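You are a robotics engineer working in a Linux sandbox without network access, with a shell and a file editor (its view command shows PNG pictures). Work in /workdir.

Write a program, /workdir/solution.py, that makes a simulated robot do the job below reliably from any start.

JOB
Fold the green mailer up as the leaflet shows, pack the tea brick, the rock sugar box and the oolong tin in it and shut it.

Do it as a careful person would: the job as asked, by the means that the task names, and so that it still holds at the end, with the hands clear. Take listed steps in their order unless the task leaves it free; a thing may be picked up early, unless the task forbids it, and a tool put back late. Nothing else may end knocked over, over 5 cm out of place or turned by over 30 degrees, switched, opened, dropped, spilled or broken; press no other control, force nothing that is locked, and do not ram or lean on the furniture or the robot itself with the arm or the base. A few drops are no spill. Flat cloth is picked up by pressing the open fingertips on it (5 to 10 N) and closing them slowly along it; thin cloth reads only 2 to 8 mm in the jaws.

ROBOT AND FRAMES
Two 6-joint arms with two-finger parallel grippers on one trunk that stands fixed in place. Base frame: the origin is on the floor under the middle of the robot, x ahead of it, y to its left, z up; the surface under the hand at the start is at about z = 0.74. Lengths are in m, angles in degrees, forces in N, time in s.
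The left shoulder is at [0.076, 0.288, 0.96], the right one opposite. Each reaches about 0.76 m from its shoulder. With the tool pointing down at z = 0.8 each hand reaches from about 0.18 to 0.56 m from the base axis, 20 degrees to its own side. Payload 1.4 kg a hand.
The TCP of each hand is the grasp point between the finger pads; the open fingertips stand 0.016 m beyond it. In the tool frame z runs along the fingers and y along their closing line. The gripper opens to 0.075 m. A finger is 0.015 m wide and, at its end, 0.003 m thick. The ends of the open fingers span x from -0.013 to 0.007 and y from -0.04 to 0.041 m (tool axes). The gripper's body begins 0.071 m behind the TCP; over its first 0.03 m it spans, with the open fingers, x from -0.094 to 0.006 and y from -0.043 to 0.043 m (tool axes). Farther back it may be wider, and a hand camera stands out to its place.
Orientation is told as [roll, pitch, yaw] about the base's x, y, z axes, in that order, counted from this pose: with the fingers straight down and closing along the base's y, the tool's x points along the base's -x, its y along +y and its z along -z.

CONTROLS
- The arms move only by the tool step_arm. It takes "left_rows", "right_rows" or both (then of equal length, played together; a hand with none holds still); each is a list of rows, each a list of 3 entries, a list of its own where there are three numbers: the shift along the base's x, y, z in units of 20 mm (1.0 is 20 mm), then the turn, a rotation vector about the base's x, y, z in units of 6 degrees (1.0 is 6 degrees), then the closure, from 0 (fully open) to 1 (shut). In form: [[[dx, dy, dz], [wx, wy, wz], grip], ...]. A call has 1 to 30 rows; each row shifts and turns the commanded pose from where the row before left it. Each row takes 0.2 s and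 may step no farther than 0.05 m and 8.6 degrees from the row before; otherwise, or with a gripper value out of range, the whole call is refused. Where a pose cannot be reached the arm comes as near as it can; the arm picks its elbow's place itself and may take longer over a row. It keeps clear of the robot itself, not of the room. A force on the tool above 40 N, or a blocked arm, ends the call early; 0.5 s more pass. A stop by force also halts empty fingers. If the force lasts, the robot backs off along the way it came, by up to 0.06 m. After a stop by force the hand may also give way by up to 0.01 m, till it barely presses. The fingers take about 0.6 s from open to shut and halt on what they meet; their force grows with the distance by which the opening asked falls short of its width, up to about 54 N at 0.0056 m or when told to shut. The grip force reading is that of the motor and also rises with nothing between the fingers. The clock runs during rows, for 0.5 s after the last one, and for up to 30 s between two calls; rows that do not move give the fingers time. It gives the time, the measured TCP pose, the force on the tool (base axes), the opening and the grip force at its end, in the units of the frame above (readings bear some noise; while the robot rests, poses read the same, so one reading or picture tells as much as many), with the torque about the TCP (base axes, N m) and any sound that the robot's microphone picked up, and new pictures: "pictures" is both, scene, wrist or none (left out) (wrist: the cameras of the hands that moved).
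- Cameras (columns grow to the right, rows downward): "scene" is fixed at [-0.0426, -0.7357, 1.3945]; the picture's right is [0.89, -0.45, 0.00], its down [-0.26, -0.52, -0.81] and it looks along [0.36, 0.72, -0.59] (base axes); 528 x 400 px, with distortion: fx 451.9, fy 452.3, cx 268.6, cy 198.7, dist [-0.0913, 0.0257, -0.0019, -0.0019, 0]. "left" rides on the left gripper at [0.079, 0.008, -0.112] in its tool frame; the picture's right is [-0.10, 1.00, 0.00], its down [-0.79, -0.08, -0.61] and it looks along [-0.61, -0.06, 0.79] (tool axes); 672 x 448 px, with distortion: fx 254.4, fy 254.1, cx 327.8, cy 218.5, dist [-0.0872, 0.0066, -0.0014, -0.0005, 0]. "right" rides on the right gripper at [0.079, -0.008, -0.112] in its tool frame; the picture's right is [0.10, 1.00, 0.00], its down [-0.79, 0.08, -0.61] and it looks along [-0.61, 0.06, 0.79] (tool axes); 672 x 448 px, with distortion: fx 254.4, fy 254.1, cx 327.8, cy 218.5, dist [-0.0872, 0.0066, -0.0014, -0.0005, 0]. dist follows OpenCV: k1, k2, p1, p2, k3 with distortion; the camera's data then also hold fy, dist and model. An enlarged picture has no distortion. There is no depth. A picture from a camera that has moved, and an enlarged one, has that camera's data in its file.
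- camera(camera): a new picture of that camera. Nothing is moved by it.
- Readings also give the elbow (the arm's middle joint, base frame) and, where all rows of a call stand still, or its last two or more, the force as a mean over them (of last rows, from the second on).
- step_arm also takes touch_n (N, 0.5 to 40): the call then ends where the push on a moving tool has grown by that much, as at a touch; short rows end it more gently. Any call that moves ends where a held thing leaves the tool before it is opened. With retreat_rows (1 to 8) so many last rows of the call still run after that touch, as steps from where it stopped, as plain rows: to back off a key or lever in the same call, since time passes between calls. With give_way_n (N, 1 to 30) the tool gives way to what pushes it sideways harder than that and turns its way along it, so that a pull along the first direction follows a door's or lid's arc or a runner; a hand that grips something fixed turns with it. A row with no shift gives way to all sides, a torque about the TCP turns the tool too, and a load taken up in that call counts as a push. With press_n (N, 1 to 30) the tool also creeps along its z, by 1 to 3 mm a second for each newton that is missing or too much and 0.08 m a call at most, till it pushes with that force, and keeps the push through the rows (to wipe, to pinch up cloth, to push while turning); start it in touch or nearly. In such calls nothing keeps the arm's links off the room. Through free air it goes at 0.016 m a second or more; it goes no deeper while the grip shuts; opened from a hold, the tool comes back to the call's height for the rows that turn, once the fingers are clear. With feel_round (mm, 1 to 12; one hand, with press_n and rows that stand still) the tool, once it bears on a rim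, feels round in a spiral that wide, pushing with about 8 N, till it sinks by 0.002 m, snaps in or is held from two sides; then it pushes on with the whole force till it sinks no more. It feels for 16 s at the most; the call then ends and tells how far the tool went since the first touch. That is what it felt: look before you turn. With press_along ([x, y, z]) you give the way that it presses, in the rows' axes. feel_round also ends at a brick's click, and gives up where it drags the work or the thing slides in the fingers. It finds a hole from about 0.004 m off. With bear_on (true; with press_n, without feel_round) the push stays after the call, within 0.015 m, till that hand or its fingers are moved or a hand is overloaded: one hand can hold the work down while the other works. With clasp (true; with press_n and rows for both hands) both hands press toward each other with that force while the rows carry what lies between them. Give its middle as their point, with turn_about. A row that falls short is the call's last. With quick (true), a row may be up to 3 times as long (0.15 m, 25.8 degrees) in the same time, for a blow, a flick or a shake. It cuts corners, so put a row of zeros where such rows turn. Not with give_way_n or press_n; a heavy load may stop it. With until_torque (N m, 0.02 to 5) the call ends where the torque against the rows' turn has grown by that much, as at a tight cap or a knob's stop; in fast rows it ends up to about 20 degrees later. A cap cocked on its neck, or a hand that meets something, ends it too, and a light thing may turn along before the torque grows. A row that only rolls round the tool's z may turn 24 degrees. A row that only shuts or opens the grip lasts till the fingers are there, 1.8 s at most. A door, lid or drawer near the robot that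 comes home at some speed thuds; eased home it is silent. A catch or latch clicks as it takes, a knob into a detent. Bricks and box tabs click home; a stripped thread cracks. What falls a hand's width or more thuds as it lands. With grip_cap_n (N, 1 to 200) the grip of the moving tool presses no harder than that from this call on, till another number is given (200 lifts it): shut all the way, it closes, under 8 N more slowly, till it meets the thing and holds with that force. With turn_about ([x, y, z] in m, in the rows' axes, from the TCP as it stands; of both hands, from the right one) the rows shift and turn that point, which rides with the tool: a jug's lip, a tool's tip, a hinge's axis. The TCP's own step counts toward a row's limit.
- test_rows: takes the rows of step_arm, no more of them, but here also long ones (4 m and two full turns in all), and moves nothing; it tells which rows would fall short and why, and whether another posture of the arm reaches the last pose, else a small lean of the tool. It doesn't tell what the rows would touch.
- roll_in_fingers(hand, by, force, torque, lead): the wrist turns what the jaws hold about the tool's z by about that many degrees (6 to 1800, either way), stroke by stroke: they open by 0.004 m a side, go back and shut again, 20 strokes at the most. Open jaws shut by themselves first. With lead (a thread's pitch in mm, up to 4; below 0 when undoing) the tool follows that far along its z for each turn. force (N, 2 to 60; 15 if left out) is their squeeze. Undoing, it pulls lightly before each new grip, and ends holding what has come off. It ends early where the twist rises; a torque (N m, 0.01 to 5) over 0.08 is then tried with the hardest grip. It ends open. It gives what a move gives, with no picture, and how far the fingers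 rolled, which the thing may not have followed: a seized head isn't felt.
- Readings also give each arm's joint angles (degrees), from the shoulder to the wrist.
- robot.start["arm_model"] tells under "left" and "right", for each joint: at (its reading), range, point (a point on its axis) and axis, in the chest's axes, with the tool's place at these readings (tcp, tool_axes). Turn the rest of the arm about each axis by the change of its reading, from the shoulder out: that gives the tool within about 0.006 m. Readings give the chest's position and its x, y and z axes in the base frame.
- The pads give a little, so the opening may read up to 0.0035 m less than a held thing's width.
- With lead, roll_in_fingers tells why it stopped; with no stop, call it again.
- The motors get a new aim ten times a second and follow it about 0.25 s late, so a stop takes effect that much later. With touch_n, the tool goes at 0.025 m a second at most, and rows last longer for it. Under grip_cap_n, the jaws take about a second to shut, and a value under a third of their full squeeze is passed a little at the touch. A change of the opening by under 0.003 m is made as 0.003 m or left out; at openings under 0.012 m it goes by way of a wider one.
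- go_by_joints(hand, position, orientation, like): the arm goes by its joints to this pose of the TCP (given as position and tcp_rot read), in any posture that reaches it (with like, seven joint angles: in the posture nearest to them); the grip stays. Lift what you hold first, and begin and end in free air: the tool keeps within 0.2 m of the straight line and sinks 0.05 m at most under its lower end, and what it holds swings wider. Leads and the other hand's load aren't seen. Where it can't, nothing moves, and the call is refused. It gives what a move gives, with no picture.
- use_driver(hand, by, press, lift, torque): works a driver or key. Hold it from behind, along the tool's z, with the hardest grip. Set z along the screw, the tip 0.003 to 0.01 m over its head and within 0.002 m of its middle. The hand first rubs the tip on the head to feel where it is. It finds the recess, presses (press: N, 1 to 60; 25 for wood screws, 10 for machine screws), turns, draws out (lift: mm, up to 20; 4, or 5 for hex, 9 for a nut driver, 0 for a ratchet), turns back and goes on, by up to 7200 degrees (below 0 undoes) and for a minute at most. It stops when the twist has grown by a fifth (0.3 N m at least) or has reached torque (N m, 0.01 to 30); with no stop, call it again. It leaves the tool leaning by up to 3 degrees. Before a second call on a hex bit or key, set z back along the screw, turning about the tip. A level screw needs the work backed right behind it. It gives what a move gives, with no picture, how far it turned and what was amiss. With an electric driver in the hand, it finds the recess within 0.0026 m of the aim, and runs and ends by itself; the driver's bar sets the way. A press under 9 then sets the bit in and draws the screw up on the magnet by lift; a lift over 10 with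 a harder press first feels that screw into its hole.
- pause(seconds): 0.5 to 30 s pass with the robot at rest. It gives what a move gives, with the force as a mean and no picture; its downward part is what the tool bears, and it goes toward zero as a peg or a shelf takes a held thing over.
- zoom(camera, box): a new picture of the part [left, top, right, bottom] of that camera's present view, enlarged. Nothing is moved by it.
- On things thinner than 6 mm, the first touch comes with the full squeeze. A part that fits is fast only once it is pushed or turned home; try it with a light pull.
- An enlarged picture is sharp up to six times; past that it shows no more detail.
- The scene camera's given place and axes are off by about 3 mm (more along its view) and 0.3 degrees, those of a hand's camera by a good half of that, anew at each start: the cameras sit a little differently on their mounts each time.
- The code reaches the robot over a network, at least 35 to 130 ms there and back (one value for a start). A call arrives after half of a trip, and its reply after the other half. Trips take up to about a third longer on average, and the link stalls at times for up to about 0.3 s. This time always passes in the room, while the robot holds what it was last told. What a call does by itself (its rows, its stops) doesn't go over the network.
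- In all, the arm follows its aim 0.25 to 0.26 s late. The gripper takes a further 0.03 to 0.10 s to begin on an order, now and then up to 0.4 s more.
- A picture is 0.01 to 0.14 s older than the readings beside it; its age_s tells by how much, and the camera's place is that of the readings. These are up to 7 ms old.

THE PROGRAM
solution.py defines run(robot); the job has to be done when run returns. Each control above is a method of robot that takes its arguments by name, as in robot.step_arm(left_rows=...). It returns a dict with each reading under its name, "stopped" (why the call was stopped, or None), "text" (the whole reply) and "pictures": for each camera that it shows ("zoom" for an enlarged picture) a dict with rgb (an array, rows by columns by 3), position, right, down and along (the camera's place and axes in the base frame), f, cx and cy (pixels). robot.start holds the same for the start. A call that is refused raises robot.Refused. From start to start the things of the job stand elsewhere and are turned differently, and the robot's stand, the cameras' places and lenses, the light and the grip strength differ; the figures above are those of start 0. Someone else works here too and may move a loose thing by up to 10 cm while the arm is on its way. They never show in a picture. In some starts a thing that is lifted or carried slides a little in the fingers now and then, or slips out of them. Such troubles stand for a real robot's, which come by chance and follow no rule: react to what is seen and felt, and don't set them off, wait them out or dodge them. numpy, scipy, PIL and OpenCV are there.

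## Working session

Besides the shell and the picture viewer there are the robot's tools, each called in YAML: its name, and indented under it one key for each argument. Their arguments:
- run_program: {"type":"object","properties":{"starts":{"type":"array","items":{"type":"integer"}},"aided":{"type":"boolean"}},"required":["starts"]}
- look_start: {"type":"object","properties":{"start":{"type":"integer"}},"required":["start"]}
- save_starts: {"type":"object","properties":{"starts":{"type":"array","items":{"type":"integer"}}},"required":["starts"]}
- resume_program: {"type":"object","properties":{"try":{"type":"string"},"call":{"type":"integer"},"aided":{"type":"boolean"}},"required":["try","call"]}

Start 0 reads:
time: 0.0
left_position: [0.3269, 0.0707, 0.9533]
left_tcp_rot: [-0.7, -0.4, -0.1]
left_ft_force: [0.0, -0.4, -0.1]
left_wrist_torque: [-0.02, -0.02, -0.01]
left_gripper_width: 0.075
left_finger_force: 0.2
left_joint angles: [36.2, 24.9, 0.0, 80.1, 74.3, 89.6, 36.1]
left_elbow: [0.1659, 0.2229, 1.1999]
right_position: [0.2781, -0.1852, 1.0207]
right_tcp_rot: [0.1, 0.1, -0.2]
right_ft_force: [-0.5, 0.5, 0.6]
right_wrist_torque: [-0.02, 0.02, 0.01]
right_gripper_width: 0.075
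right_finger_force: 0.0
right_joint angles: [23.5, 3.7, 0.0, 91.5, 84.9, 89.8, 23.7]
right_elbow: [0.094, -0.285, 1.2228]
chest position: [-0.0001, 0.0001, 0.9601]
chest axes: [[1.0, -0.0002, 0.0], [0.0002, 1.0, 0.0], [0.0, 0.0, 1.0]]
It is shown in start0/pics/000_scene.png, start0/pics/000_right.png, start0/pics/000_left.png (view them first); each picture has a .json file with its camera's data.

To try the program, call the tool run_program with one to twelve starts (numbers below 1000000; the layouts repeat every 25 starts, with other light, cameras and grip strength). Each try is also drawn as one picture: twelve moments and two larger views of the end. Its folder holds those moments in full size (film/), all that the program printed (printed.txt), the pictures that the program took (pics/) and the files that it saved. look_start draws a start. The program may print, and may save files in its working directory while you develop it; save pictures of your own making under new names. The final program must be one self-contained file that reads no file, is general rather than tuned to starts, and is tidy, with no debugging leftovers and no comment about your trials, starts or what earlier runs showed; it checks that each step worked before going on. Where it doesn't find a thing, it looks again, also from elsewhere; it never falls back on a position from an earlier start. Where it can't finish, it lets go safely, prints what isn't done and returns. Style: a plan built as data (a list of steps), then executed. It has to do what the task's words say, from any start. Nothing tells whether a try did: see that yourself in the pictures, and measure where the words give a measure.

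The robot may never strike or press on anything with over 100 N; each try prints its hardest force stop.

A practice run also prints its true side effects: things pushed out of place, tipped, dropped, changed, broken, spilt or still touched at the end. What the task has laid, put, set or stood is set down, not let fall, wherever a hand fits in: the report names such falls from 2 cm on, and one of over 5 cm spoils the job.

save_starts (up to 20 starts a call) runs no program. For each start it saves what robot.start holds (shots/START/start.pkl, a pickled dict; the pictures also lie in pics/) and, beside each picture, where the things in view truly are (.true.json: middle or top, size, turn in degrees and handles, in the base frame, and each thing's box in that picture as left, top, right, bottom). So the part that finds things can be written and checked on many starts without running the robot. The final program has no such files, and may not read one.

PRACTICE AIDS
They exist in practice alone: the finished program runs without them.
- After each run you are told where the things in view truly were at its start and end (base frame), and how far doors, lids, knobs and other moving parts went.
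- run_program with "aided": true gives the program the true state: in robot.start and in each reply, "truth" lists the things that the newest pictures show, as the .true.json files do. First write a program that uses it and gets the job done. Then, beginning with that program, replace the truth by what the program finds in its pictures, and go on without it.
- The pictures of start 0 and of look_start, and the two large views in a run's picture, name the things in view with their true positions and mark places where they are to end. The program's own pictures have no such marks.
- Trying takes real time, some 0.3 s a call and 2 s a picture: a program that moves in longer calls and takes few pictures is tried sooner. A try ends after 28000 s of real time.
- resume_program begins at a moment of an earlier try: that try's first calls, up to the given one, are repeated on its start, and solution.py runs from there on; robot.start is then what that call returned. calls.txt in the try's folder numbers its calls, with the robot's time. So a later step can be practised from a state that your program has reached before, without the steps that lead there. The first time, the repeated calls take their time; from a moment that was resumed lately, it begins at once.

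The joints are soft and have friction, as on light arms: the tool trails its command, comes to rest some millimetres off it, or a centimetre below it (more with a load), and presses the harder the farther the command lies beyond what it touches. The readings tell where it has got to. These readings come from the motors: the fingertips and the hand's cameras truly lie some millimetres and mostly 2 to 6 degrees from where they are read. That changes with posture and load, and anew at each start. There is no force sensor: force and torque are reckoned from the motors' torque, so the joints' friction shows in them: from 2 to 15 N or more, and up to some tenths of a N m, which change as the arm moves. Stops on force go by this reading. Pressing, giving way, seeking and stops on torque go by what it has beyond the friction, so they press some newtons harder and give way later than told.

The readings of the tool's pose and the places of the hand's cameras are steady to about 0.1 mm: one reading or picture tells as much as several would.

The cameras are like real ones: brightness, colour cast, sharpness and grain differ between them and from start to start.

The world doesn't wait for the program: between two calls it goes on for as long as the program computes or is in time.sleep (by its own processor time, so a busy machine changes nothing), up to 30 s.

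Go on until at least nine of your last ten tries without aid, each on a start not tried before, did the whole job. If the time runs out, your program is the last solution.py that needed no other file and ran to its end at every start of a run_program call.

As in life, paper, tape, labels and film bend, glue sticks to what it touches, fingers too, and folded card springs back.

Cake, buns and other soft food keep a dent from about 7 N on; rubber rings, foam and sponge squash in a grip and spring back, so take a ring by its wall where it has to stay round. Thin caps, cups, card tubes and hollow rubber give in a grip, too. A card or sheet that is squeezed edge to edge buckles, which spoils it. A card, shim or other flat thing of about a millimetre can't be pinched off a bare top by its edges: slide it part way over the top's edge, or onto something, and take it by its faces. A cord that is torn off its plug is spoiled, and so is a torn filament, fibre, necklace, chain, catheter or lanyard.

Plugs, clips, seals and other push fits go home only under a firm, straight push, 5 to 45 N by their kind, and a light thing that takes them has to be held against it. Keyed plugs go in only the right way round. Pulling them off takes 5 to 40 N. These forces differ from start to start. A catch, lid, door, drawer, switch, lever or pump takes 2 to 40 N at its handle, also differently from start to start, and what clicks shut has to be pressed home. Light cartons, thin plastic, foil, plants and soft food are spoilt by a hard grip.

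```bash
cd /workdir; ls -laR . | head -50; cat start0/pics/*.json; nproc; free -g; python3 -V
```

```text
.:
total 16
drwxr-xr-x  4 agent agent 4096 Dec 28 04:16 .
drwxr-xr-x 22 root  root  4096 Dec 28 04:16 ..
drwxr-xr-x  2 agent agent 4096 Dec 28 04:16 pics
drwxr-xr-x  3 agent agent 4096 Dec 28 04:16 start0

./pics:
total 8
drwxr-xr-x 2 agent agent 4096 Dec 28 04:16 .
drwxr-xr-x 4 agent agent 4096 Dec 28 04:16 ..

./start0:
total 12
drwxr-xr-x 3 agent agent 4096 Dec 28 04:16 .
drwxr-xr-x 4 agent agent 4096 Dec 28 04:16 ..
drwxr-xr-x 2 agent agent 4096 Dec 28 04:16 pics

./start0/pics:
total 1052
drwxr-xr-x 2 agent agent   4096 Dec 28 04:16 .
drwxr-xr-x 3 agent agent   4096 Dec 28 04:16 ..
-rw-r--r-- 1 agent agent    278 Jan  1  1970 000_left.json
-rw-r--r-- 1 agent agent 381705 Jan  1  1970 000_left.png
-rw-r--r-- 1 agent agent    279 Jan  1  1970 000_right.json
-rw-r--r-- 1 agent agent 354600 Jan  1  1970 000_right.png
-rw-r--r-- 1 agent agent    279 Jan  1  1970 000_scene.json
-rw-r--r-- 1 agent agent 312170 Jan  1  1970 000_scene.png
{"position": [0.2473, 0.0803, 1.0653], "right": [0.0988, 0.995, -0.0112], "down": [0.7831, -0.0709, 0.6178], "along": [0.614, -0.0699, -0.7863], "f": 254.4, "cx": 327.8, "cy": 218.5, "fy": 254.1, "dist": [-0.0872, 0.0066, -0.0014, -0.0005, 0], "model": "radial", "age_s": 0.083}{"position": [0.1992, -0.1922, 1.1337], "right": [-0.0946, 0.9955, 0.0029], "down": [0.7888, 0.0732, 0.6102], "along": [0.6072, 0.0599, -0.7923], "f": 254.4, "cx": 327.8, "cy": 218.5, "fy": 254.1, "dist": [-0.0872, 0.0066, -0.0014, -0.0005, 0], "model": "radial", "age_s": 0.094}{"position": [-0.0426, -0.7357, 1.3945], "right": [0.8934, -0.4493, 0.0], "down": [-0.264, -0.5249, -0.8092], "along": [0.3635, 0.7229, -0.5876], "f": 451.9, "cx": 268.6, "cy": 198.7, "fy":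 452.3, "dist": [-0.0913, 0.0257, -0.0019, -0.0019, 0], "model": "radial", "age_s": 0.084}2
               total        used        free      shared  buff/cache   available
Mem:               3           0           3           0           0           3
Swap:              0           0           0
Python 3.13.15
```

View /workdir/start0/pics/000_scene.png

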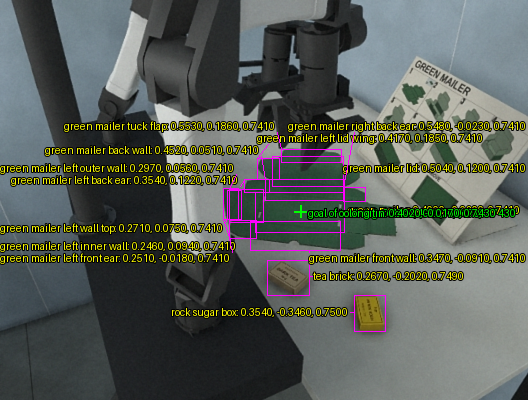

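View /workdir/start0/pics/000_right.png

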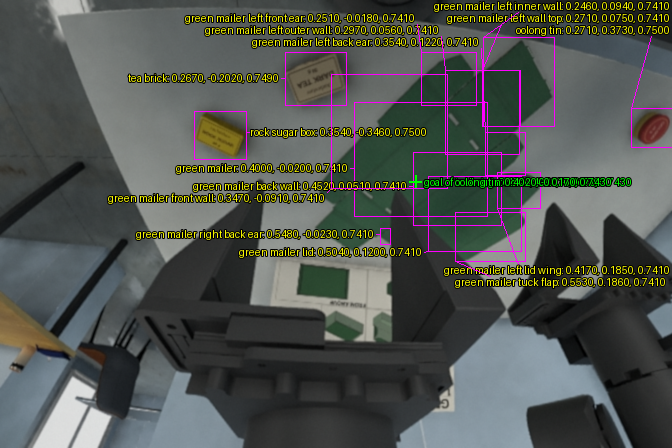

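View /workdir/start0/pics/000_left.png

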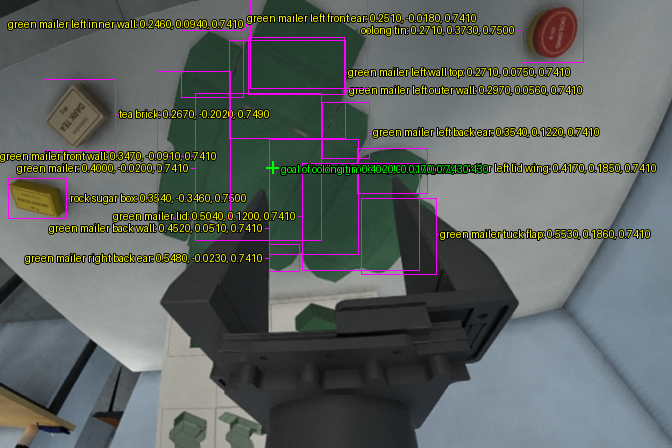

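save_starts:
  starts: [0,1,2,3,4,5,6,7,8,9,10,11]

```text
shots/0: start.pkl, pics/000_scene.true.json, pics/000_right.true.json, pics/000_left.true.json
shots/1: start.pkl, pics/000_scene.true.json, pics/000_right.true.json, pics/000_left.true.json
shots/2: start.pkl, pics/000_scene.true.json, pics/000_right.true.json, pics/000_left.true.json
shots/3: start.pkl, pics/000_scene.true.json, pics/000_right.true.json, pics/000_left.true.json
shots/4: start.pkl, pics/000_scene.true.json, pics/000_right.true.json, pics/000_left.true.json
shots/5: start.pkl, pics/000_scene.true.json, pics/000_right.true.json, pics/000_left.true.json
shots/6: start.pkl, pics/000_scene.true.json, pics/000_right.true.json, pics/000_left.true.json
shots/7: start.pkl, pics/000_scene.true.json, pics/000_right.true.json, pics/000_left.true.json
shots/8: start.pkl, pics/000_scene.true.json, pics/000_right.true.json, pics/000_left.true.json
shots/9: start.pkl, pics/000_scene.true.json, pics/000_right.true.json, pics/000_left.true.json
shots/10: start.pkl, pics/000_scene.true.json, pics/000_right.true.json, pics/000_left.true.json
shots/11: start.pkl, pics/000_scene.true.json, pics/000_right.true.json, pics/000_left.true.json
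```

```bash
cd /workdir; ls -R shots/0; cat shots/0/pics/000_scene.true.json; echo; cat shots/0/pics/000_left.true.json; python3 -c "
import pickle
d=pickle.load(open('shots/0/start.pkl','rb'))
for k,v in d.items():
    if k!='pictures': print(k, v)
for k,v in d['pictures'].items():
    print(k,{a:(b if a!='rgb' else b.shape) for a,b in v.items()})
"
```

```text
shots/0:
pics
start.pkl

shots/0/pics:
000_left.json
000_left.png
000_left.true.json
000_right.json
000_right.png
000_right.true.json
000_scene.json
000_scene.png
000_scene.true.json
{"time_s": 0.0, "things": [{"name": "green mailer", "centre": [0.4, -0.02, 0.741], "size": [0.196, 0.118, 0.003], "yaw": -37.0, "tilt": 0, "foot_top_z": [0.74, 0.743], "box": [255, 192, 344, 232]}, {"name": "tea brick", "centre": [0.267, -0.202, 0.749], "size": [0.07, 0.045, 0.018], "yaw": -67.0, "tilt": 0, "foot_top_z": [0.74, 0.758], "box": [267, 260, 309, 295]}, {"name": "green mailer inside", "top": [0.402, -0.017, 0.743], "size": [0.152, 0.091], "yaw": -37.0}, {"name": "rock sugar box", "centre": [0.354, -0.346, 0.75], "size": [0.066, 0.042, 0.02], "yaw": 63.0, "tilt": 0, "foot_top_z": [0.74, 0.76], "box": [354, 295, 385, 331]}, {"name": "oolong tin", "centre": [0.271, 0.373, 0.75], "size": [0.053, 0.053, 0.021], "yaw": -1.0, "tilt": 0, "foot_top_z": [0.74, 0.761]}, {"name": "green mailer left back ear", "centre": [0.354, 0.122, 0.741], "handles": [[0.335, 0.131, 0.741]], "moves": "turns", "axis": [0.6, 0.8, 0.0], "pivot": [0.376, 0.108, 0.741], "now": 0.0, "shut_open": [90.0, 0.0], "box": [244, 179, 269, 192]}, {"name": "green mailer left outer wall", "centre": [0.297, 0.056, 0.741], "moves": "turns", "axis": [0.6, 0.8, 0.0], "pivot": [0.321, 0.038, 0.741], "now": -0.0, "shut_open": [90.0, 0.0], "box": [229, 189, 263, 222]},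 {"name": "green mailer left wall top", "centre": [0.271, 0.075, 0.741], "moves": "turns", "axis": [0.6, 0.8, 0.0], "pivot": [0.274, 0.073, 0.741], "now": 0.0, "shut_open": [90.0, 0.0], "box": [227, 190, 241, 219]}, {"name": "green mailer left inner wall", "centre": [0.246, 0.094, 0.741], "handles": [[0.229, 0.106, 0.741]], "moves": "turns", "axis": [0.6, 0.8, 0.0], "pivot": [0.269, 0.077, 0.741], "now": 0.0, "shut_open": [90.0, 0.0], "box": [223, 188, 238, 219]}, {"name": "green mailer back wall", "centre": [0.452, 0.051, 0.741], "moves": "turns", "axis": [0.8, -0.6, 0.0], "pivot": [0.435, 0.027, 0.741], "now": -0.0, "shut_open": [90.0, 0.0], "box": [265, 179, 344, 200]}, {"name": "green mailer left front ear", "centre": [0.251, -0.018, 0.741], "handles": [[0.236, -0.002, 0.741]], "moves": "turns", "axis": [0.6, 0.8, 0.0], "pivot": [0.271, -0.035, 0.741], "now": -0.0, "shut_open": [90.0, 0.0], "box": [229, 220, 256, 238]}, {"name": "green mailer left lid wing", "centre": [0.417, 0.185, 0.741], "handles": [[0.409, 0.207, 0.741]], "moves": "turns", "axis": [0.6, 0.8, 0.0], "pivot": [0.433, 0.17, 0.741], "now": 0.0, "shut_open": [90.0, 0.0], "box": [257, 158, 279, 179]}, {"name": "green mailer front wall", "centre": [0.347, -0.091, 0.741], "moves": "turns", "axis": [-0.8, 0.6, 0.0], "pivot": [0.364, -0.068, 0.741], "now": 0.0, "shut_open": [90.0, 0.0], "box": [250, 221, 340, 250]}, {"name": "green mailer lid", "centre": [0.504, 0.12, 0.741], "moves": "turns", "axis": [0.8, -0.6, 0.0], "pivot": [0.469, 0.074, 0.741], "now": -0.0, "shut_open": [90.0, 0.0], "box": [272, 156, 343, 186]}, {"name": "green mailer right back ear", "centre": [0.548, -0.023, 0.741], "handles": [[0.563, -0.038, 0.741]], "moves": "turns", "axis": [-0.6, -0.8, 0.0], "pivot": [0.529, -0.006, 0.741], "now":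 0.0, "shut_open": [90.0, 0.0], "box": [343, 187, 365, 201]}, {"name": "green mailer tuck flap", "centre": [0.553, 0.186, 0.741], "handles": [[0.563, 0.2, 0.741]], "moves": "turns", "axis": [0.8, -0.6, 0.0], "pivot": [0.538, 0.166, 0.741], "now": -0.0, "shut_open": [90.0, 0.0], "box": [281, 149, 341, 162]}]}
{"time_s": 0.0, "things": [{"name": "green mailer", "centre": [0.4, -0.02, 0.741], "size": [0.196, 0.118, 0.003], "yaw": -37.0, "tilt": 0, "foot_top_z": [0.74, 0.743], "box": [195, 93, 321, 240]}, {"name": "tea brick", "centre": [0.267, -0.202, 0.749], "size": [0.07, 0.045, 0.018], "yaw": -67.0, "tilt": 0, "foot_top_z": [0.74, 0.758], "box": [43, 79, 115, 150]}, {"name": "green mailer inside", "top": [0.402, -0.017, 0.743], "size": [0.152, 0.091], "yaw": -37.0}, {"name": "rock sugar box", "centre": [0.354, -0.346, 0.75], "size": [0.066, 0.042, 0.02], "yaw": 63.0, "tilt": 0, "foot_top_z": [0.74, 0.76], "box": [8, 178, 66, 218]}, {"name": "oolong tin", "centre": [0.271, 0.373, 0.75], "size": [0.053, 0.053, 0.021], "yaw": -1.0, "tilt": 0, "foot_top_z": [0.74, 0.761], "box": [521, -1, 583, 62]}, {"name": "green mailer left back ear", "centre": [0.354, 0.122, 0.741], "handles": [[0.335, 0.131, 0.741]], "moves": "turns", "axis": [0.6, 0.8, 0.0], "pivot": [0.376, 0.108, 0.741], "now": 0.0, "shut_open": [90.0, 0.0], "box": [322, 102, 369, 158]}, {"name": "green mailer left outer wall", "centre": [0.297, 0.056, 0.741], "moves": "turns", "axis": [0.6, 0.8, 0.0], "pivot": [0.321, 0.038, 0.741], "now": -0.0, "shut_open": [90.0, 0.0], "box": [229, 40, 345, 138]}, {"name": "green mailer left wall top", "centre": [0.271, 0.075, 0.741], "moves": "turns", "axis": [0.6, 0.8, 0.0], "pivot": [0.274, 0.073, 0.741], "now": 0.0, "shut_open": [90.0, 0.0], "box": [248, 37, 344, 94]}, {"name":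 "green mailer left inner wall", "centre": [0.246, 0.094, 0.741], "handles": [[0.229, 0.106, 0.741]], "moves": "turns", "axis": [0.6, 0.8, 0.0], "pivot": [0.269, 0.077, 0.741], "now": 0.0, "shut_open": [90.0, 0.0], "box": [250, -18, 367, 88]}, {"name": "green mailer back wall", "centre": [0.452, 0.051, 0.741], "moves": "turns", "axis": [0.8, -0.6, 0.0], "pivot": [0.435, 0.027, 0.741], "now": -0.0, "shut_open": [90.0, 0.0], "box": [269, 139, 358, 254]}, {"name": "green mailer left front ear", "centre": [0.251, -0.018, 0.741], "handles": [[0.236, -0.002, 0.741]], "moves": "turns", "axis": [0.6, 0.8, 0.0], "pivot": [0.271, -0.035, 0.741], "now": -0.0, "shut_open": [90.0, 0.0], "box": [181, 30, 243, 97]}, {"name": "green mailer left lid wing", "centre": [0.417, 0.185, 0.741], "handles": [[0.409, 0.207, 0.741]], "moves": "turns", "axis": [0.6, 0.8, 0.0], "pivot": [0.433, 0.17, 0.741], "now": 0.0, "shut_open": [90.0, 0.0], "box": [357, 148, 427, 193]}, {"name": "green mailer front wall", "centre": [0.347, -0.091, 0.741], "moves": "turns", "axis": [-0.8, 0.6, 0.0], "pivot": [0.364, -0.068, 0.741], "now": 0.0, "shut_open": [90.0, 0.0], "box": [157, 71, 230, 218]}, {"name": "green mailer lid", "centre": [0.504, 0.12, 0.741], "moves": "turns", "axis": [0.8, -0.6, 0.0], "pivot": [0.469, 0.074, 0.741], "now": -0.0, "shut_open": [90.0, 0.0], "box": [302, 163, 419, 270]}, {"name": "green mailer right back ear", "centre": [0.548, -0.023, 0.741], "handles": [[0.563, -0.038, 0.741]], "moves": "turns", "axis": [-0.6, -0.8, 0.0], "pivot": [0.529, -0.006, 0.741], "now": 0.0, "shut_open": [90.0, 0.0], "box": [269, 244, 299, 271]}, {"name": "green mailer tuck flap", "centre": [0.553, 0.186, 0.741], "handles": [[0.563, 0.2, 0.741]], "moves": "turns", "axis": [0.8, -0.6, 0.0], "pivot": [0.538,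 0.166, 0.741], "now": -0.0, "shut_open": [90.0, 0.0], "box": [361, 198, 436, 274]}]}stopped None
text time: 0.0
left_position: [0.3269, 0.0707, 0.9533]
left_tcp_rot: [-0.7, -0.4, -0.1]
left_ft_force: [0.0, -0.4, -0.1]
left_wrist_torque: [-0.02, -0.02, -0.01]
left_gripper_width: 0.075
left_finger_force: 0.2
left_joint angles: [36.2, 24.9, 0.0, 80.1, 74.3, 89.6, 36.1]
left_elbow: [0.1659, 0.2229, 1.1999]
right_position: [0.2781, -0.1852, 1.0207]
right_tcp_rot: [0.1, 0.1, -0.2]
right_ft_force: [-0.5, 0.5, 0.6]
right_wrist_torque: [-0.02, 0.02, 0.01]
right_gripper_width: 0.075
right_finger_force: 0.0
right_joint angles: [23.5, 3.7, 0.0, 91.5, 84.9, 89.8, 23.7]
right_elbow: [0.094, -0.285, 1.2228]
chest position: [-0.0001, 0.0001, 0.9601]
chest axes: [[1.0, -0.0002, 0.0], [0.0002, 1.0, 0.0], [0.0, 0.0, 1.0]]
time 0.0
left_position [0.3269, 0.0707, 0.9533]
left_tcp_rot [-0.7, -0.4, -0.1]
left_ft_force [0.0, -0.4, -0.1]
left_wrist_torque [-0.02, -0.02, -0.01]
left_gripper_width 0.075
left_finger_force 0.2
left_joint angles [36.2, 24.9, 0.0, 80.1, 74.3, 89.6, 36.1]
left_elbow [0.1659, 0.2229, 1.1999]
right_position [0.2781, -0.1852, 1.0207]
right_tcp_rot [0.1, 0.1, -0.2]
right_ft_force [-0.5, 0.5, 0.6]
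right_wrist_torque [-0.02, 0.02, 0.01]
right_gripper_width 0.075
right_finger_force 0.0
right_joint angles [23.5, 3.7, 0.0, 91.5, 84.9, 89.8, 23.7]
right_elbow [0.094, -0.285, 1.2228]
chest position [-0.0001, 0.0001, 0.9601]
chest axes [[1.0, -0.0002, 0.0], [0.0002, 1.0, 0.0], [0.0, 0.0, 1.0]]
arm_model {'left': {'at': [36.22, 24.88, 0.0, 80.12, 74.29, 89.64, 36.14], 'range': [[-148.0, 173.0], [-88.0, 118.0], [0.0, 0.0], [2.0, 175.0], [-88.0, 88.0], [2.0, 178.0], [-118.0, 118.0]], 'point': [[0.06, 0.3, -0.0409], [0.0761, 0.2882, 0.0], [0.0761, 0.2882, 0.0], [0.1657, 0.2225, 0.2395], [0.3692, 0.0735, 0.234], [0.4018, 0.0497, 0.1605], [0.3701, 0.0726, 0.1248]], 'axis': [[0.0, 0.0, -1.0], [0.5909, 0.8067, 0.0], [0.0, 0.0, 0.0], [0.5909, 0.8067, 0.0], [0.5909, 0.8067, 0.0], [0.8067, -0.5909, 0.0124], [-0.0063, 0.0124, 0.9999]], 'slides': [False, False, False, False, False, False, False], 'tcp': [0.327, 0.071, -0.0065], 'tool_axes': [[-1.0, 0.0014, -0.0063], [0.0015, 0.9999, -0.0124], [0.0063, -0.0124, -0.9999]]}, 'right': {'at': [23.55, 3.69, 0.0, 91.52, 84.87, 89.85, 23.7], 'range': [[-148.0, 173.0], [-88.0, 118.0], [0.0, 0.0], [2.0, 175.0], [-88.0, 88.0], [2.0, 178.0], [-118.0, 118.0]], 'point': [[0.06, -0.3, -0.0409], [0.0783, -0.292, 0.0], [0.0783, -0.292, 0.0], [0.0939, -0.2852, 0.2635], [0.3226, -0.1856, 0.3009], [0.3587, -0.1698, 0.2269], [0.3224, -0.1856, 0.1916]], 'axis': [[0.0, 0.0, 1.0], [-0.3995, 0.9167, 0.0], [0.0, 0.0, 0.0], [-0.3995, 0.9167, 0.0], [-0.3995, 0.9167, 0.0], [-0.9167, -0.3995, 0.0015], [-0.0025, 0.0019, -1.0]], 'slides': [False, False, False, False, False, False, False], 'tcp': [0.2781, -0.1852, 0.0608], 'tool_axes': [[-1.0, 0.0028, 0.0025], [0.0028, 1.0, 0.0019], [-0.0025, 0.0019, -1.0]]}}
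scene {'position': array([-0.0426, -0.7357,  1.3945]), 'right': array([ 0.8934, -0.4493,  0.    ]), 'down': array([-0.264 , -0.5249, -0.8092]), 'along': array([ 0.3635,  0.7229, -0.5876]), 'f': 451.9, 'cx': 268.6, 'cy': 198.7, 'fy': 452.3, 'dist': array([-0.0913,  0.0257, -0.0019, -0.0019,  0.    ]), 'model': 'radial', 'age_s': 0.084, 'rgb': (400, 528, 3)}
right {'position': array([ 0.1992, -0.1922,  1.1337]), 'right': array([-0.0946,  0.9955,  0.0029]), 'down': array([0.7888, 0.0732, 0.6102]), 'along': array([ 0.6072,  0.0599, -0.7923]), 'f': 254.4, 'cx': 327.8, 'cy': 218.5, 'fy': 254.1, 'dist': array([-0.0872,  0.0066, -0.0014, -0.0005,  0.    ]), 'model': 'radial', 'age_s': 0.094, 'rgb': (448, 672, 3)}
left {'position': array([0.2473, 0.0803, 1.0653]), 'right': array([ 0.0988,  0.995 , -0.0112]), 'down': array([ 0.7831, -0.0709,  0.6178]), 'along': array([ 0.614 , -0.0699, -0.7863]), 'f': 254.4, 'cx': 327.8, 'cy': 218.5, 'fy': 254.1, 'dist': array([-0.0872,  0.0066, -0.0014, -0.0005,  0.    ]), 'model': 'radial', 'age_s': 0.083, 'rgb': (448, 672, 3)}
```

save_starts:
  starts: [12,13,14,15,16,17,18,19,20,21,22,23,24]

```text
shots/12: start.pkl, pics/000_scene.true.json, pics/000_right.true.json, pics/000_left.true.json
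shots/13: start.pkl, pics/000_scene.true.json, pics/000_right.true.json, pics/000_left.true.json
shots/14: start.pkl, pics/000_scene.true.json, pics/000_right.true.json, pics/000_left.true.json
shots/15: start.pkl, pics/000_scene.true.json, pics/000_right.true.json, pics/000_left.true.json
shots/16: start.pkl, pics/000_scene.true.json, pics/000_right.true.json, pics/000_left.true.json
shots/17: start.pkl, pics/000_scene.true.json, pics/000_right.true.json, pics/000_left.true.json
shots/18: start.pkl, pics/000_scene.true.json, pics/000_right.true.json, pics/000_left.true.json
shots/19: start.pkl, pics/000_scene.true.json, pics/000_right.true.json, pics/000_left.true.json
shots/20: start.pkl, pics/000_scene.true.json, pics/000_right.true.json, pics/000_left.true.json
shots/21: start.pkl, pics/000_scene.true.json, pics/000_right.true.json, pics/000_left.true.json
shots/22: start.pkl, pics/000_scene.true.json, pics/000_right.true.json, pics/000_left.true.json
shots/23: start.pkl, pics/000_scene.true.json, pics/000_right.true.json, pics/000_left.true.json
shots/24: start.pkl, pics/000_scene.true.json, pics/000_right.true.json, pics/000_left.true.json
```

```bash
cd /workdir; mkdir -p dev view; cat > dev/summ.py <<'E'
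import json,pickle,numpy as np
from PIL import Image
for s in range(25):
    T={}
    for c in ['scene','left','right']:
        for t in json.load(open(f'shots/{s}/pics/000_{c}.true.json'))['things']:
            T[t['name']]=t
    d=pickle.load(open(f'shots/{s}/start.pkl','rb'))
    print(s, 'L',d['left_position'],'R',d['right_position'], 'cam',d['pictures']['scene']['position'], d['chest position'])
    for n,t in T.items():
        if 'size' in t: print('    ',n,t.get('centre',t.get('top')),t['size'],t['yaw'])
ims=[Image.open(f'shots/{s}/pics/000_scene.png') for s in range(25)]
for k in range(0,25,9):
    W=Image.new('RGB',(528*3,400*3))
    for i,im in enumerate(ims[k:k+9]): W.paste(im,(528*(i%3),400*(i//3)))
    W.save(f'view/sc{k}.png')
E
python3 dev/summ.py
```

```text
0 L [0.3269, 0.0707, 0.9533] R [0.2781, -0.1852, 1.0207] cam [-0.0426 -0.7357  1.3945] [-0.0001, 0.0001, 0.9601]
     green mailer [0.4, -0.02, 0.741] [0.196, 0.118, 0.003] -37.0
     tea brick [0.267, -0.202, 0.749] [0.07, 0.045, 0.018] -67.0
     green mailer inside [0.402, -0.017, 0.743] [0.152, 0.091] -37.0
     rock sugar box [0.354, -0.346, 0.75] [0.066, 0.042, 0.02] 63.0
     oolong tin [0.271, 0.373, 0.75] [0.053, 0.053, 0.021] -1.0
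1 L [0.2702, 0.0424, 0.9976] R [0.3235, -0.2268, 0.973] cam [-0.2224 -1.258   1.8561] [0.0001, 0.0001, 0.9599]
     green mailer [0.44, -0.079, 0.741] [0.196, 0.118, 0.003] 1.0
     tea brick [0.369, -0.382, 0.749] [0.07, 0.045, 0.018] -7.0
     green mailer inside [0.44, -0.075, 0.743] [0.152, 0.091] 1.0
     rock sugar box [0.478, -0.285, 0.75] [0.066, 0.042, 0.02] -161.0
     oolong tin [0.355, 0.316, 0.75] [0.053, 0.053, 0.021] 75.0
2 L [0.3007, 0.1471, 0.9771] R [0.2641, -0.0736, 1.008] cam [0.2007 0.5164 1.6402] [-0.0, 0.0002, 0.96]
     green mailer [0.373, 0.136, 0.741] [0.196, 0.118, 0.003] -124.0
     tea brick [0.568, -0.159, 0.749] [0.07, 0.045, 0.018] -163.0
     green mailer inside [0.376, 0.134, 0.743] [0.152, 0.091] -124.0
     rock sugar box [0.437, -0.325, 0.75] [0.066, 0.042, 0.02] 177.0
     oolong tin [0.417, 0.387, 0.75] [0.053, 0.053, 0.021] 107.0
3 L [0.2649, 0.0698, 0.9812] R [0.335, -0.2076, 0.9512] cam [ 0.0033 -0.9227  1.6506] [0.0001, -0.0001, 0.9599]
     green mailer [0.333, -0.035, 0.741] [0.196, 0.118, 0.003] -59.0
     tea brick [0.303, -0.259, 0.749] [0.07, 0.045, 0.018] -54.0
     green mailer inside [0.337, -0.033, 0.743] [0.152, 0.091] -59.0
     rock sugar box [0.617, -0.127, 0.75] [0.066, 0.042, 0.02] -76.0
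     oolong tin [0.358, 0.308, 0.75] [0.053, 0.053, 0.021] 122.0
4 L [0.2581, 0.0906, 1.0042] R [0.3081, -0.1265, 0.9524] cam [0.3807 0.5557 1.5978] [0.0, -0.0001, 0.9601]
     green mailer [0.446, 0.029, 0.741] [0.196, 0.118, 0.003] -128.0
     tea brick [0.437, -0.287, 0.749] [0.07, 0.045, 0.018] -113.0
     green mailer inside [0.449, 0.027, 0.743] [0.152, 0.091] -128.0
     rock sugar box [0.363, -0.252, 0.75] [0.066, 0.042, 0.02] 88.0
     oolong tin [0.494, 0.299, 0.75] [0.053, 0.053, 0.021] -98.0
5 L [0.321, 0.0934, 0.9514] R [0.3238, -0.2249, 0.9731] cam [ 0.0132 -0.9477  1.6452] [0.0001, -0.0001, 0.96]
     green mailer [0.377, -0.043, 0.741] [0.196, 0.118, 0.003] -78.0
     tea brick [0.302, -0.269, 0.749] [0.07, 0.045, 0.018] 37.0
     green mailer inside [0.381, -0.043, 0.743] [0.152, 0.091] -78.0
     rock sugar box [0.48, -0.301, 0.75] [0.066, 0.042, 0.02] -15.0
     oolong tin [0.312, 0.277, 0.75] [0.053, 0.053, 0.021] 112.0
6 L [0.2697, 0.0489, 0.9516] R [0.3819, -0.2149, 0.9508] cam [0.302  0.2481 1.7297] [0.0001, 0.0001, 0.96]
     green mailer [0.406, -0.004, 0.741] [0.196, 0.118, 0.003] -107.0
     tea brick [0.388, -0.309, 0.749] [0.07, 0.045, 0.018] -31.0
     green mailer inside [0.41, -0.005, 0.743] [0.152, 0.091] -107.0
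     rock sugar box [0.511, -0.383, 0.75] [0.066, 0.042, 0.02] 25.0
     oolong tin [0.313, 0.193, 0.75] [0.053, 0.053, 0.021] -149.0
7 L [0.297, 0.1549, 1.0214] R [0.312, -0.12, 0.9519] cam [ 0.2835 -0.1223  1.7622] [0.0002, 0.0001, 0.9601]
     green mailer [0.363, 0.063, 0.741] [0.196, 0.118, 0.003] -88.0
     tea brick [0.432, -0.21, 0.749] [0.07, 0.045, 0.018] -64.0
     green mailer inside [0.367, 0.063, 0.743] [0.152, 0.091] -88.0
     rock sugar box [0.558, -0.197, 0.75] [0.066, 0.042, 0.02] 8.0
     oolong tin [0.446, 0.309, 0.75] [0.053, 0.053, 0.021] -52.0
8 L [0.2653, 0.0601, 0.981] R [0.3324, -0.2528, 1.0075] cam [ 0.3808 -0.7888  1.3256] [0.0001, -0.0002, 0.9601]
     green mailer [0.512, -0.031, 0.741] [0.196, 0.118, 0.003] 64.0
     tea brick [0.487, -0.304, 0.749] [0.07, 0.045, 0.018] 40.0
     green mailer inside [0.509, -0.03, 0.743] [0.152, 0.091] 64.0
     rock sugar box [0.629, -0.33, 0.75] [0.066, 0.042, 0.02] 55.0
     oolong tin [0.509, 0.254, 0.75] [0.053, 0.053, 0.021] 13.0
9 L [0.3156, 0.348, 0.9483] R [0.2655, -0.323, 0.9524] cam [-0.0349  0.2826  1.6978] [0.0, -0.0001, 0.9601]
     green mailer [0.407, -0.121, 0.741] [0.196, 0.118, 0.003] 46.0
     tea brick [0.253, -0.483, 0.749] [0.07, 0.045, 0.018] 114.0
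     green mailer inside [0.404, -0.119, 0.743] [0.152, 0.091] 46.0
     rock sugar box [0.342, -0.539, 0.75] [0.066, 0.042, 0.02] -129.0
     oolong tin [0.388, 0.177, 0.75] [0.053, 0.053, 0.021] 48.0
10 L [0.2678, 0.0515, 0.9532] R [0.3164, -0.2351, 1.0207] cam [ 0.0463 -0.6615  1.5089] [0.0001, -0.0001, 0.96]
     green mailer [0.506, -0.041, 0.741] [0.196, 0.118, 0.003] 45.0
     tea brick [0.427, -0.316, 0.749] [0.07, 0.045, 0.018] 25.0
     green mailer inside [0.503, -0.038, 0.743] [0.152, 0.091] 45.0
     rock sugar box [0.437, -0.512, 0.75] [0.066, 0.042, 0.02] 30.0
     oolong tin [0.579, 0.237, 0.75] [0.053, 0.053, 0.021] -28.0
11 L [0.3217, 0.0889, 0.9529] R [0.3234, -0.2272, 0.9528] cam [ 0.2547 -0.6292  1.599 ] [0.0, -0.0002, 0.9599]
     green mailer [0.522, 0.044, 0.741] [0.196, 0.118, 0.003] 131.0
     tea brick [0.416, -0.421, 0.749] [0.07, 0.045, 0.018] -141.0
     green mailer inside [0.519, 0.041, 0.743] [0.152, 0.091] 131.0
     rock sugar box [0.409, -0.306, 0.75] [0.066, 0.042, 0.02] 76.0
     oolong tin [0.494, 0.278, 0.75] [0.053, 0.053, 0.021] -25.0
12 L [0.3223, 0.0882, 0.9532] R [0.2882, -0.1693, 0.9963] cam [ 0.1443 -0.9911  1.6427] [0.0, -0.0, 0.96]
     green mailer [0.436, -0.062, 0.741] [0.196, 0.118, 0.003] -20.0
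     tea brick [0.296, -0.271, 0.749] [0.07, 0.045, 0.018] 143.0
     green mailer inside [0.437, -0.059, 0.743] [0.152, 0.091] -20.0
     rock sugar box [0.453, -0.312, 0.75] [0.066, 0.042, 0.02] -87.0
     oolong tin [0.36, 0.334, 0.75] [0.053, 0.053, 0.021] -117.0
13 L [0.2726, 0.0233, 0.9536] R [0.2985, -0.2578, 1.0273] cam [-0.018  -1.0769  1.6456] [0.0001, -0.0001, 0.96]
     green mailer [0.446, -0.067, 0.741] [0.196, 0.118, 0.003] -168.0
     tea brick [0.294, -0.229, 0.749] [0.07, 0.045, 0.018] 18.0
     green mailer inside [0.447, -0.071, 0.743] [0.152, 0.091] -168.0
     rock sugar box [0.522, -0.408, 0.75] [0.066, 0.042, 0.02] -117.0
     oolong tin [0.327, 0.201, 0.75] [0.053, 0.053, 0.021] -40.0
14 L [0.312, 0.1203, 0.9536] R [0.242, -0.4858, 1.0237] cam [-0.198  -1.3935  1.8499] [0.0, -0.0, 0.9602]
     green mailer [0.548, 0.028, 0.741] [0.196, 0.118, 0.003] 107.0
     tea brick [0.394, -0.37, 0.749] [0.07, 0.045, 0.018] -131.0
     green mailer inside [0.545, 0.027, 0.743] [0.152, 0.091] 107.0
     rock sugar box [0.568, -0.237, 0.75] [0.066, 0.042, 0.02] -9.0
     oolong tin [0.36, 0.18, 0.75] [0.053, 0.053, 0.021] -128.0
15 L [0.264, 0.0668, 0.9975] R [0.319, -0.2323, 1.0002] cam [ 0.0746 -0.8847  1.7142] [-0.0001, -0.0002, 0.9601]
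     green mailer [0.461, -0.022, 0.741] [0.196, 0.118, 0.003] -44.0
     tea brick [0.34, -0.262, 0.749] [0.07, 0.045, 0.018] 70.0
     green mailer inside [0.464, -0.019, 0.743] [0.152, 0.091] -44.0
     rock sugar box [0.603, -0.291, 0.75] [0.066, 0.042, 0.02] 100.0
     oolong tin [0.339, 0.242, 0.75] [0.053, 0.053, 0.021] -99.0
16 L [0.2725, -0.0013, 0.9534] R [0.2651, -0.292, 0.9916] cam [-0.065  -0.9868  1.7687] [0.0, 0.0001, 0.96]
     green mailer [0.442, -0.153, 0.741] [0.196, 0.118, 0.003] 155.0
     tea brick [0.26, -0.452, 0.749] [0.07, 0.045, 0.018] 82.0
     green mailer inside [0.441, -0.157, 0.743] [0.152, 0.091] 155.0
     rock sugar box [0.539, -0.464, 0.75] [0.066, 0.042, 0.02] -132.0
     oolong tin [0.409, 0.247, 0.75] [0.053, 0.053, 0.021] -137.0
17 L [0.2633, 0.0707, 0.974] R [0.3243, -0.2245, 0.9993] cam [ 0.0365 -1.1394  2.106 ] [-0.0001, 0.0001, 0.96]
     green mailer [0.404, -0.038, 0.741] [0.196, 0.118, 0.003] -138.0
     tea brick [0.32, -0.328, 0.749] [0.07, 0.045, 0.018] 63.0
     green mailer inside [0.406, -0.041, 0.743] [0.152, 0.091] -138.0
     rock sugar box [0.447, -0.344, 0.75] [0.066, 0.042, 0.02] 16.0
     oolong tin [0.413, 0.443, 0.75] [0.053, 0.053, 0.021] -146.0
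18 L [0.3813, 0.2718, 0.9518] R [0.2667, -0.0558, 0.9525] cam [-0.0522 -0.7443  2.2566] [-0.0001, -0.0, 0.96]
     green mailer [0.556, 0.166, 0.741] [0.196, 0.118, 0.003] 119.0
     tea brick [0.461, -0.232, 0.749] [0.07, 0.045, 0.018] 132.0
     green mailer inside [0.552, 0.164, 0.743] [0.152, 0.091] 119.0
     rock sugar box [0.353, -0.258, 0.75] [0.066, 0.042, 0.02] 75.0
     oolong tin [0.487, 0.45, 0.75] [0.053, 0.053, 0.021] 0.0
19 L [0.3229, 0.0873, 0.9524] R [0.3493, -0.184, 0.9523] cam [ 0.2793 -0.8147  1.4153] [0.0001, 0.0001, 0.9602]
     green mailer [0.47, 0.036, 0.741] [0.196, 0.118, 0.003] -160.0
     tea brick [0.388, -0.351, 0.749] [0.07, 0.045, 0.018] 93.0
     green mailer inside [0.471, 0.032, 0.743] [0.152, 0.091] -160.0
     rock sugar box [0.477, -0.402, 0.75] [0.066, 0.042, 0.02] -62.0
     oolong tin [0.354, 0.263, 0.75] [0.053, 0.053, 0.021] -151.0
20 L [0.3265, 0.0734, 0.952] R [0.3706, -0.1977, 0.9517] cam [ 0.0984 -0.7947  1.3621] [-0.0001, -0.0, 0.9599]
     green mailer [0.387, 0.025, 0.741] [0.196, 0.118, 0.003] -178.0
     tea brick [0.554, -0.354, 0.749] [0.07, 0.045, 0.018] 33.0
     green mailer inside [0.387, 0.021, 0.743] [0.152, 0.091] -178.0
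     rock sugar box [0.374, -0.383, 0.75] [0.066, 0.042, 0.02] -19.0
     oolong tin [0.314, 0.211, 0.75] [0.053, 0.053, 0.021] 109.0
21 L [0.2731, 0.0261, 0.9546] R [0.332, -0.2133, 0.9925] cam [ 0.252  -0.774   1.4458] [-0.0001, 0.0001, 0.9599]
     green mailer [0.492, -0.07, 0.741] [0.196, 0.118, 0.003] 2.0
     tea brick [0.368, -0.311, 0.749] [0.07, 0.045, 0.018] -57.0
     green mailer inside [0.492, -0.066, 0.743] [0.152, 0.091] 2.0
     rock sugar box [0.5, -0.269, 0.75] [0.066, 0.042, 0.02] 40.0
     oolong tin [0.342, 0.217, 0.75] [0.053, 0.053, 0.021] -101.0
22 L [0.3224, 0.0887, 0.9522] R [0.283, -0.1782, 1.0003] cam [-0.0563 -0.197   2.1553] [-0.0001, -0.0, 0.96]
     green mailer [0.46, 0.082, 0.741] [0.196, 0.118, 0.003] -33.0
     tea brick [0.331, -0.412, 0.749] [0.07, 0.045, 0.018] -42.0
     green mailer inside [0.462, 0.085, 0.743] [0.152, 0.091] -33.0
     rock sugar box [0.46, -0.351, 0.75] [0.066, 0.042, 0.02] -151.0
     oolong tin [0.333, 0.331, 0.75] [0.053, 0.053, 0.021] 96.0
23 L [0.2719, 0.028, 0.9918] R [0.3458, -0.2482, 0.9842] cam [ 0.1571 -0.8349  1.2268] [0.0002, -0.0001, 0.9601]
     green mailer [0.543, -0.089, 0.741] [0.196, 0.118, 0.003] 94.0
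     tea brick [0.528, -0.39, 0.749] [0.07, 0.045, 0.018] 16.0
     green mailer inside [0.539, -0.089, 0.743] [0.152, 0.091] 94.0
     rock sugar box [0.425, -0.316, 0.75] [0.066, 0.042, 0.02] -23.0
     oolong tin [0.487, 0.207, 0.75] [0.053, 0.053, 0.021] 97.0
24 L [0.2728, -0.015, 0.9524] R [0.2518, -0.3024, 1.0012] cam [ 0.1339 -0.8873  1.394 ] [0.0002, 0.0, 0.9598]
     green mailer [0.373, -0.167, 0.741] [0.196, 0.118, 0.003] -84.0
     tea brick [0.636, -0.333, 0.749] [0.07, 0.045, 0.018] 62.0
     green mailer inside [0.377, -0.167, 0.743] [0.152, 0.091] -84.0
     rock sugar box [0.321, -0.464, 0.75] [0.066, 0.042, 0.02] -94.0
     oolong tin [0.36, 0.15, 0.75] [0.053, 0.053, 0.021] -103.0
```

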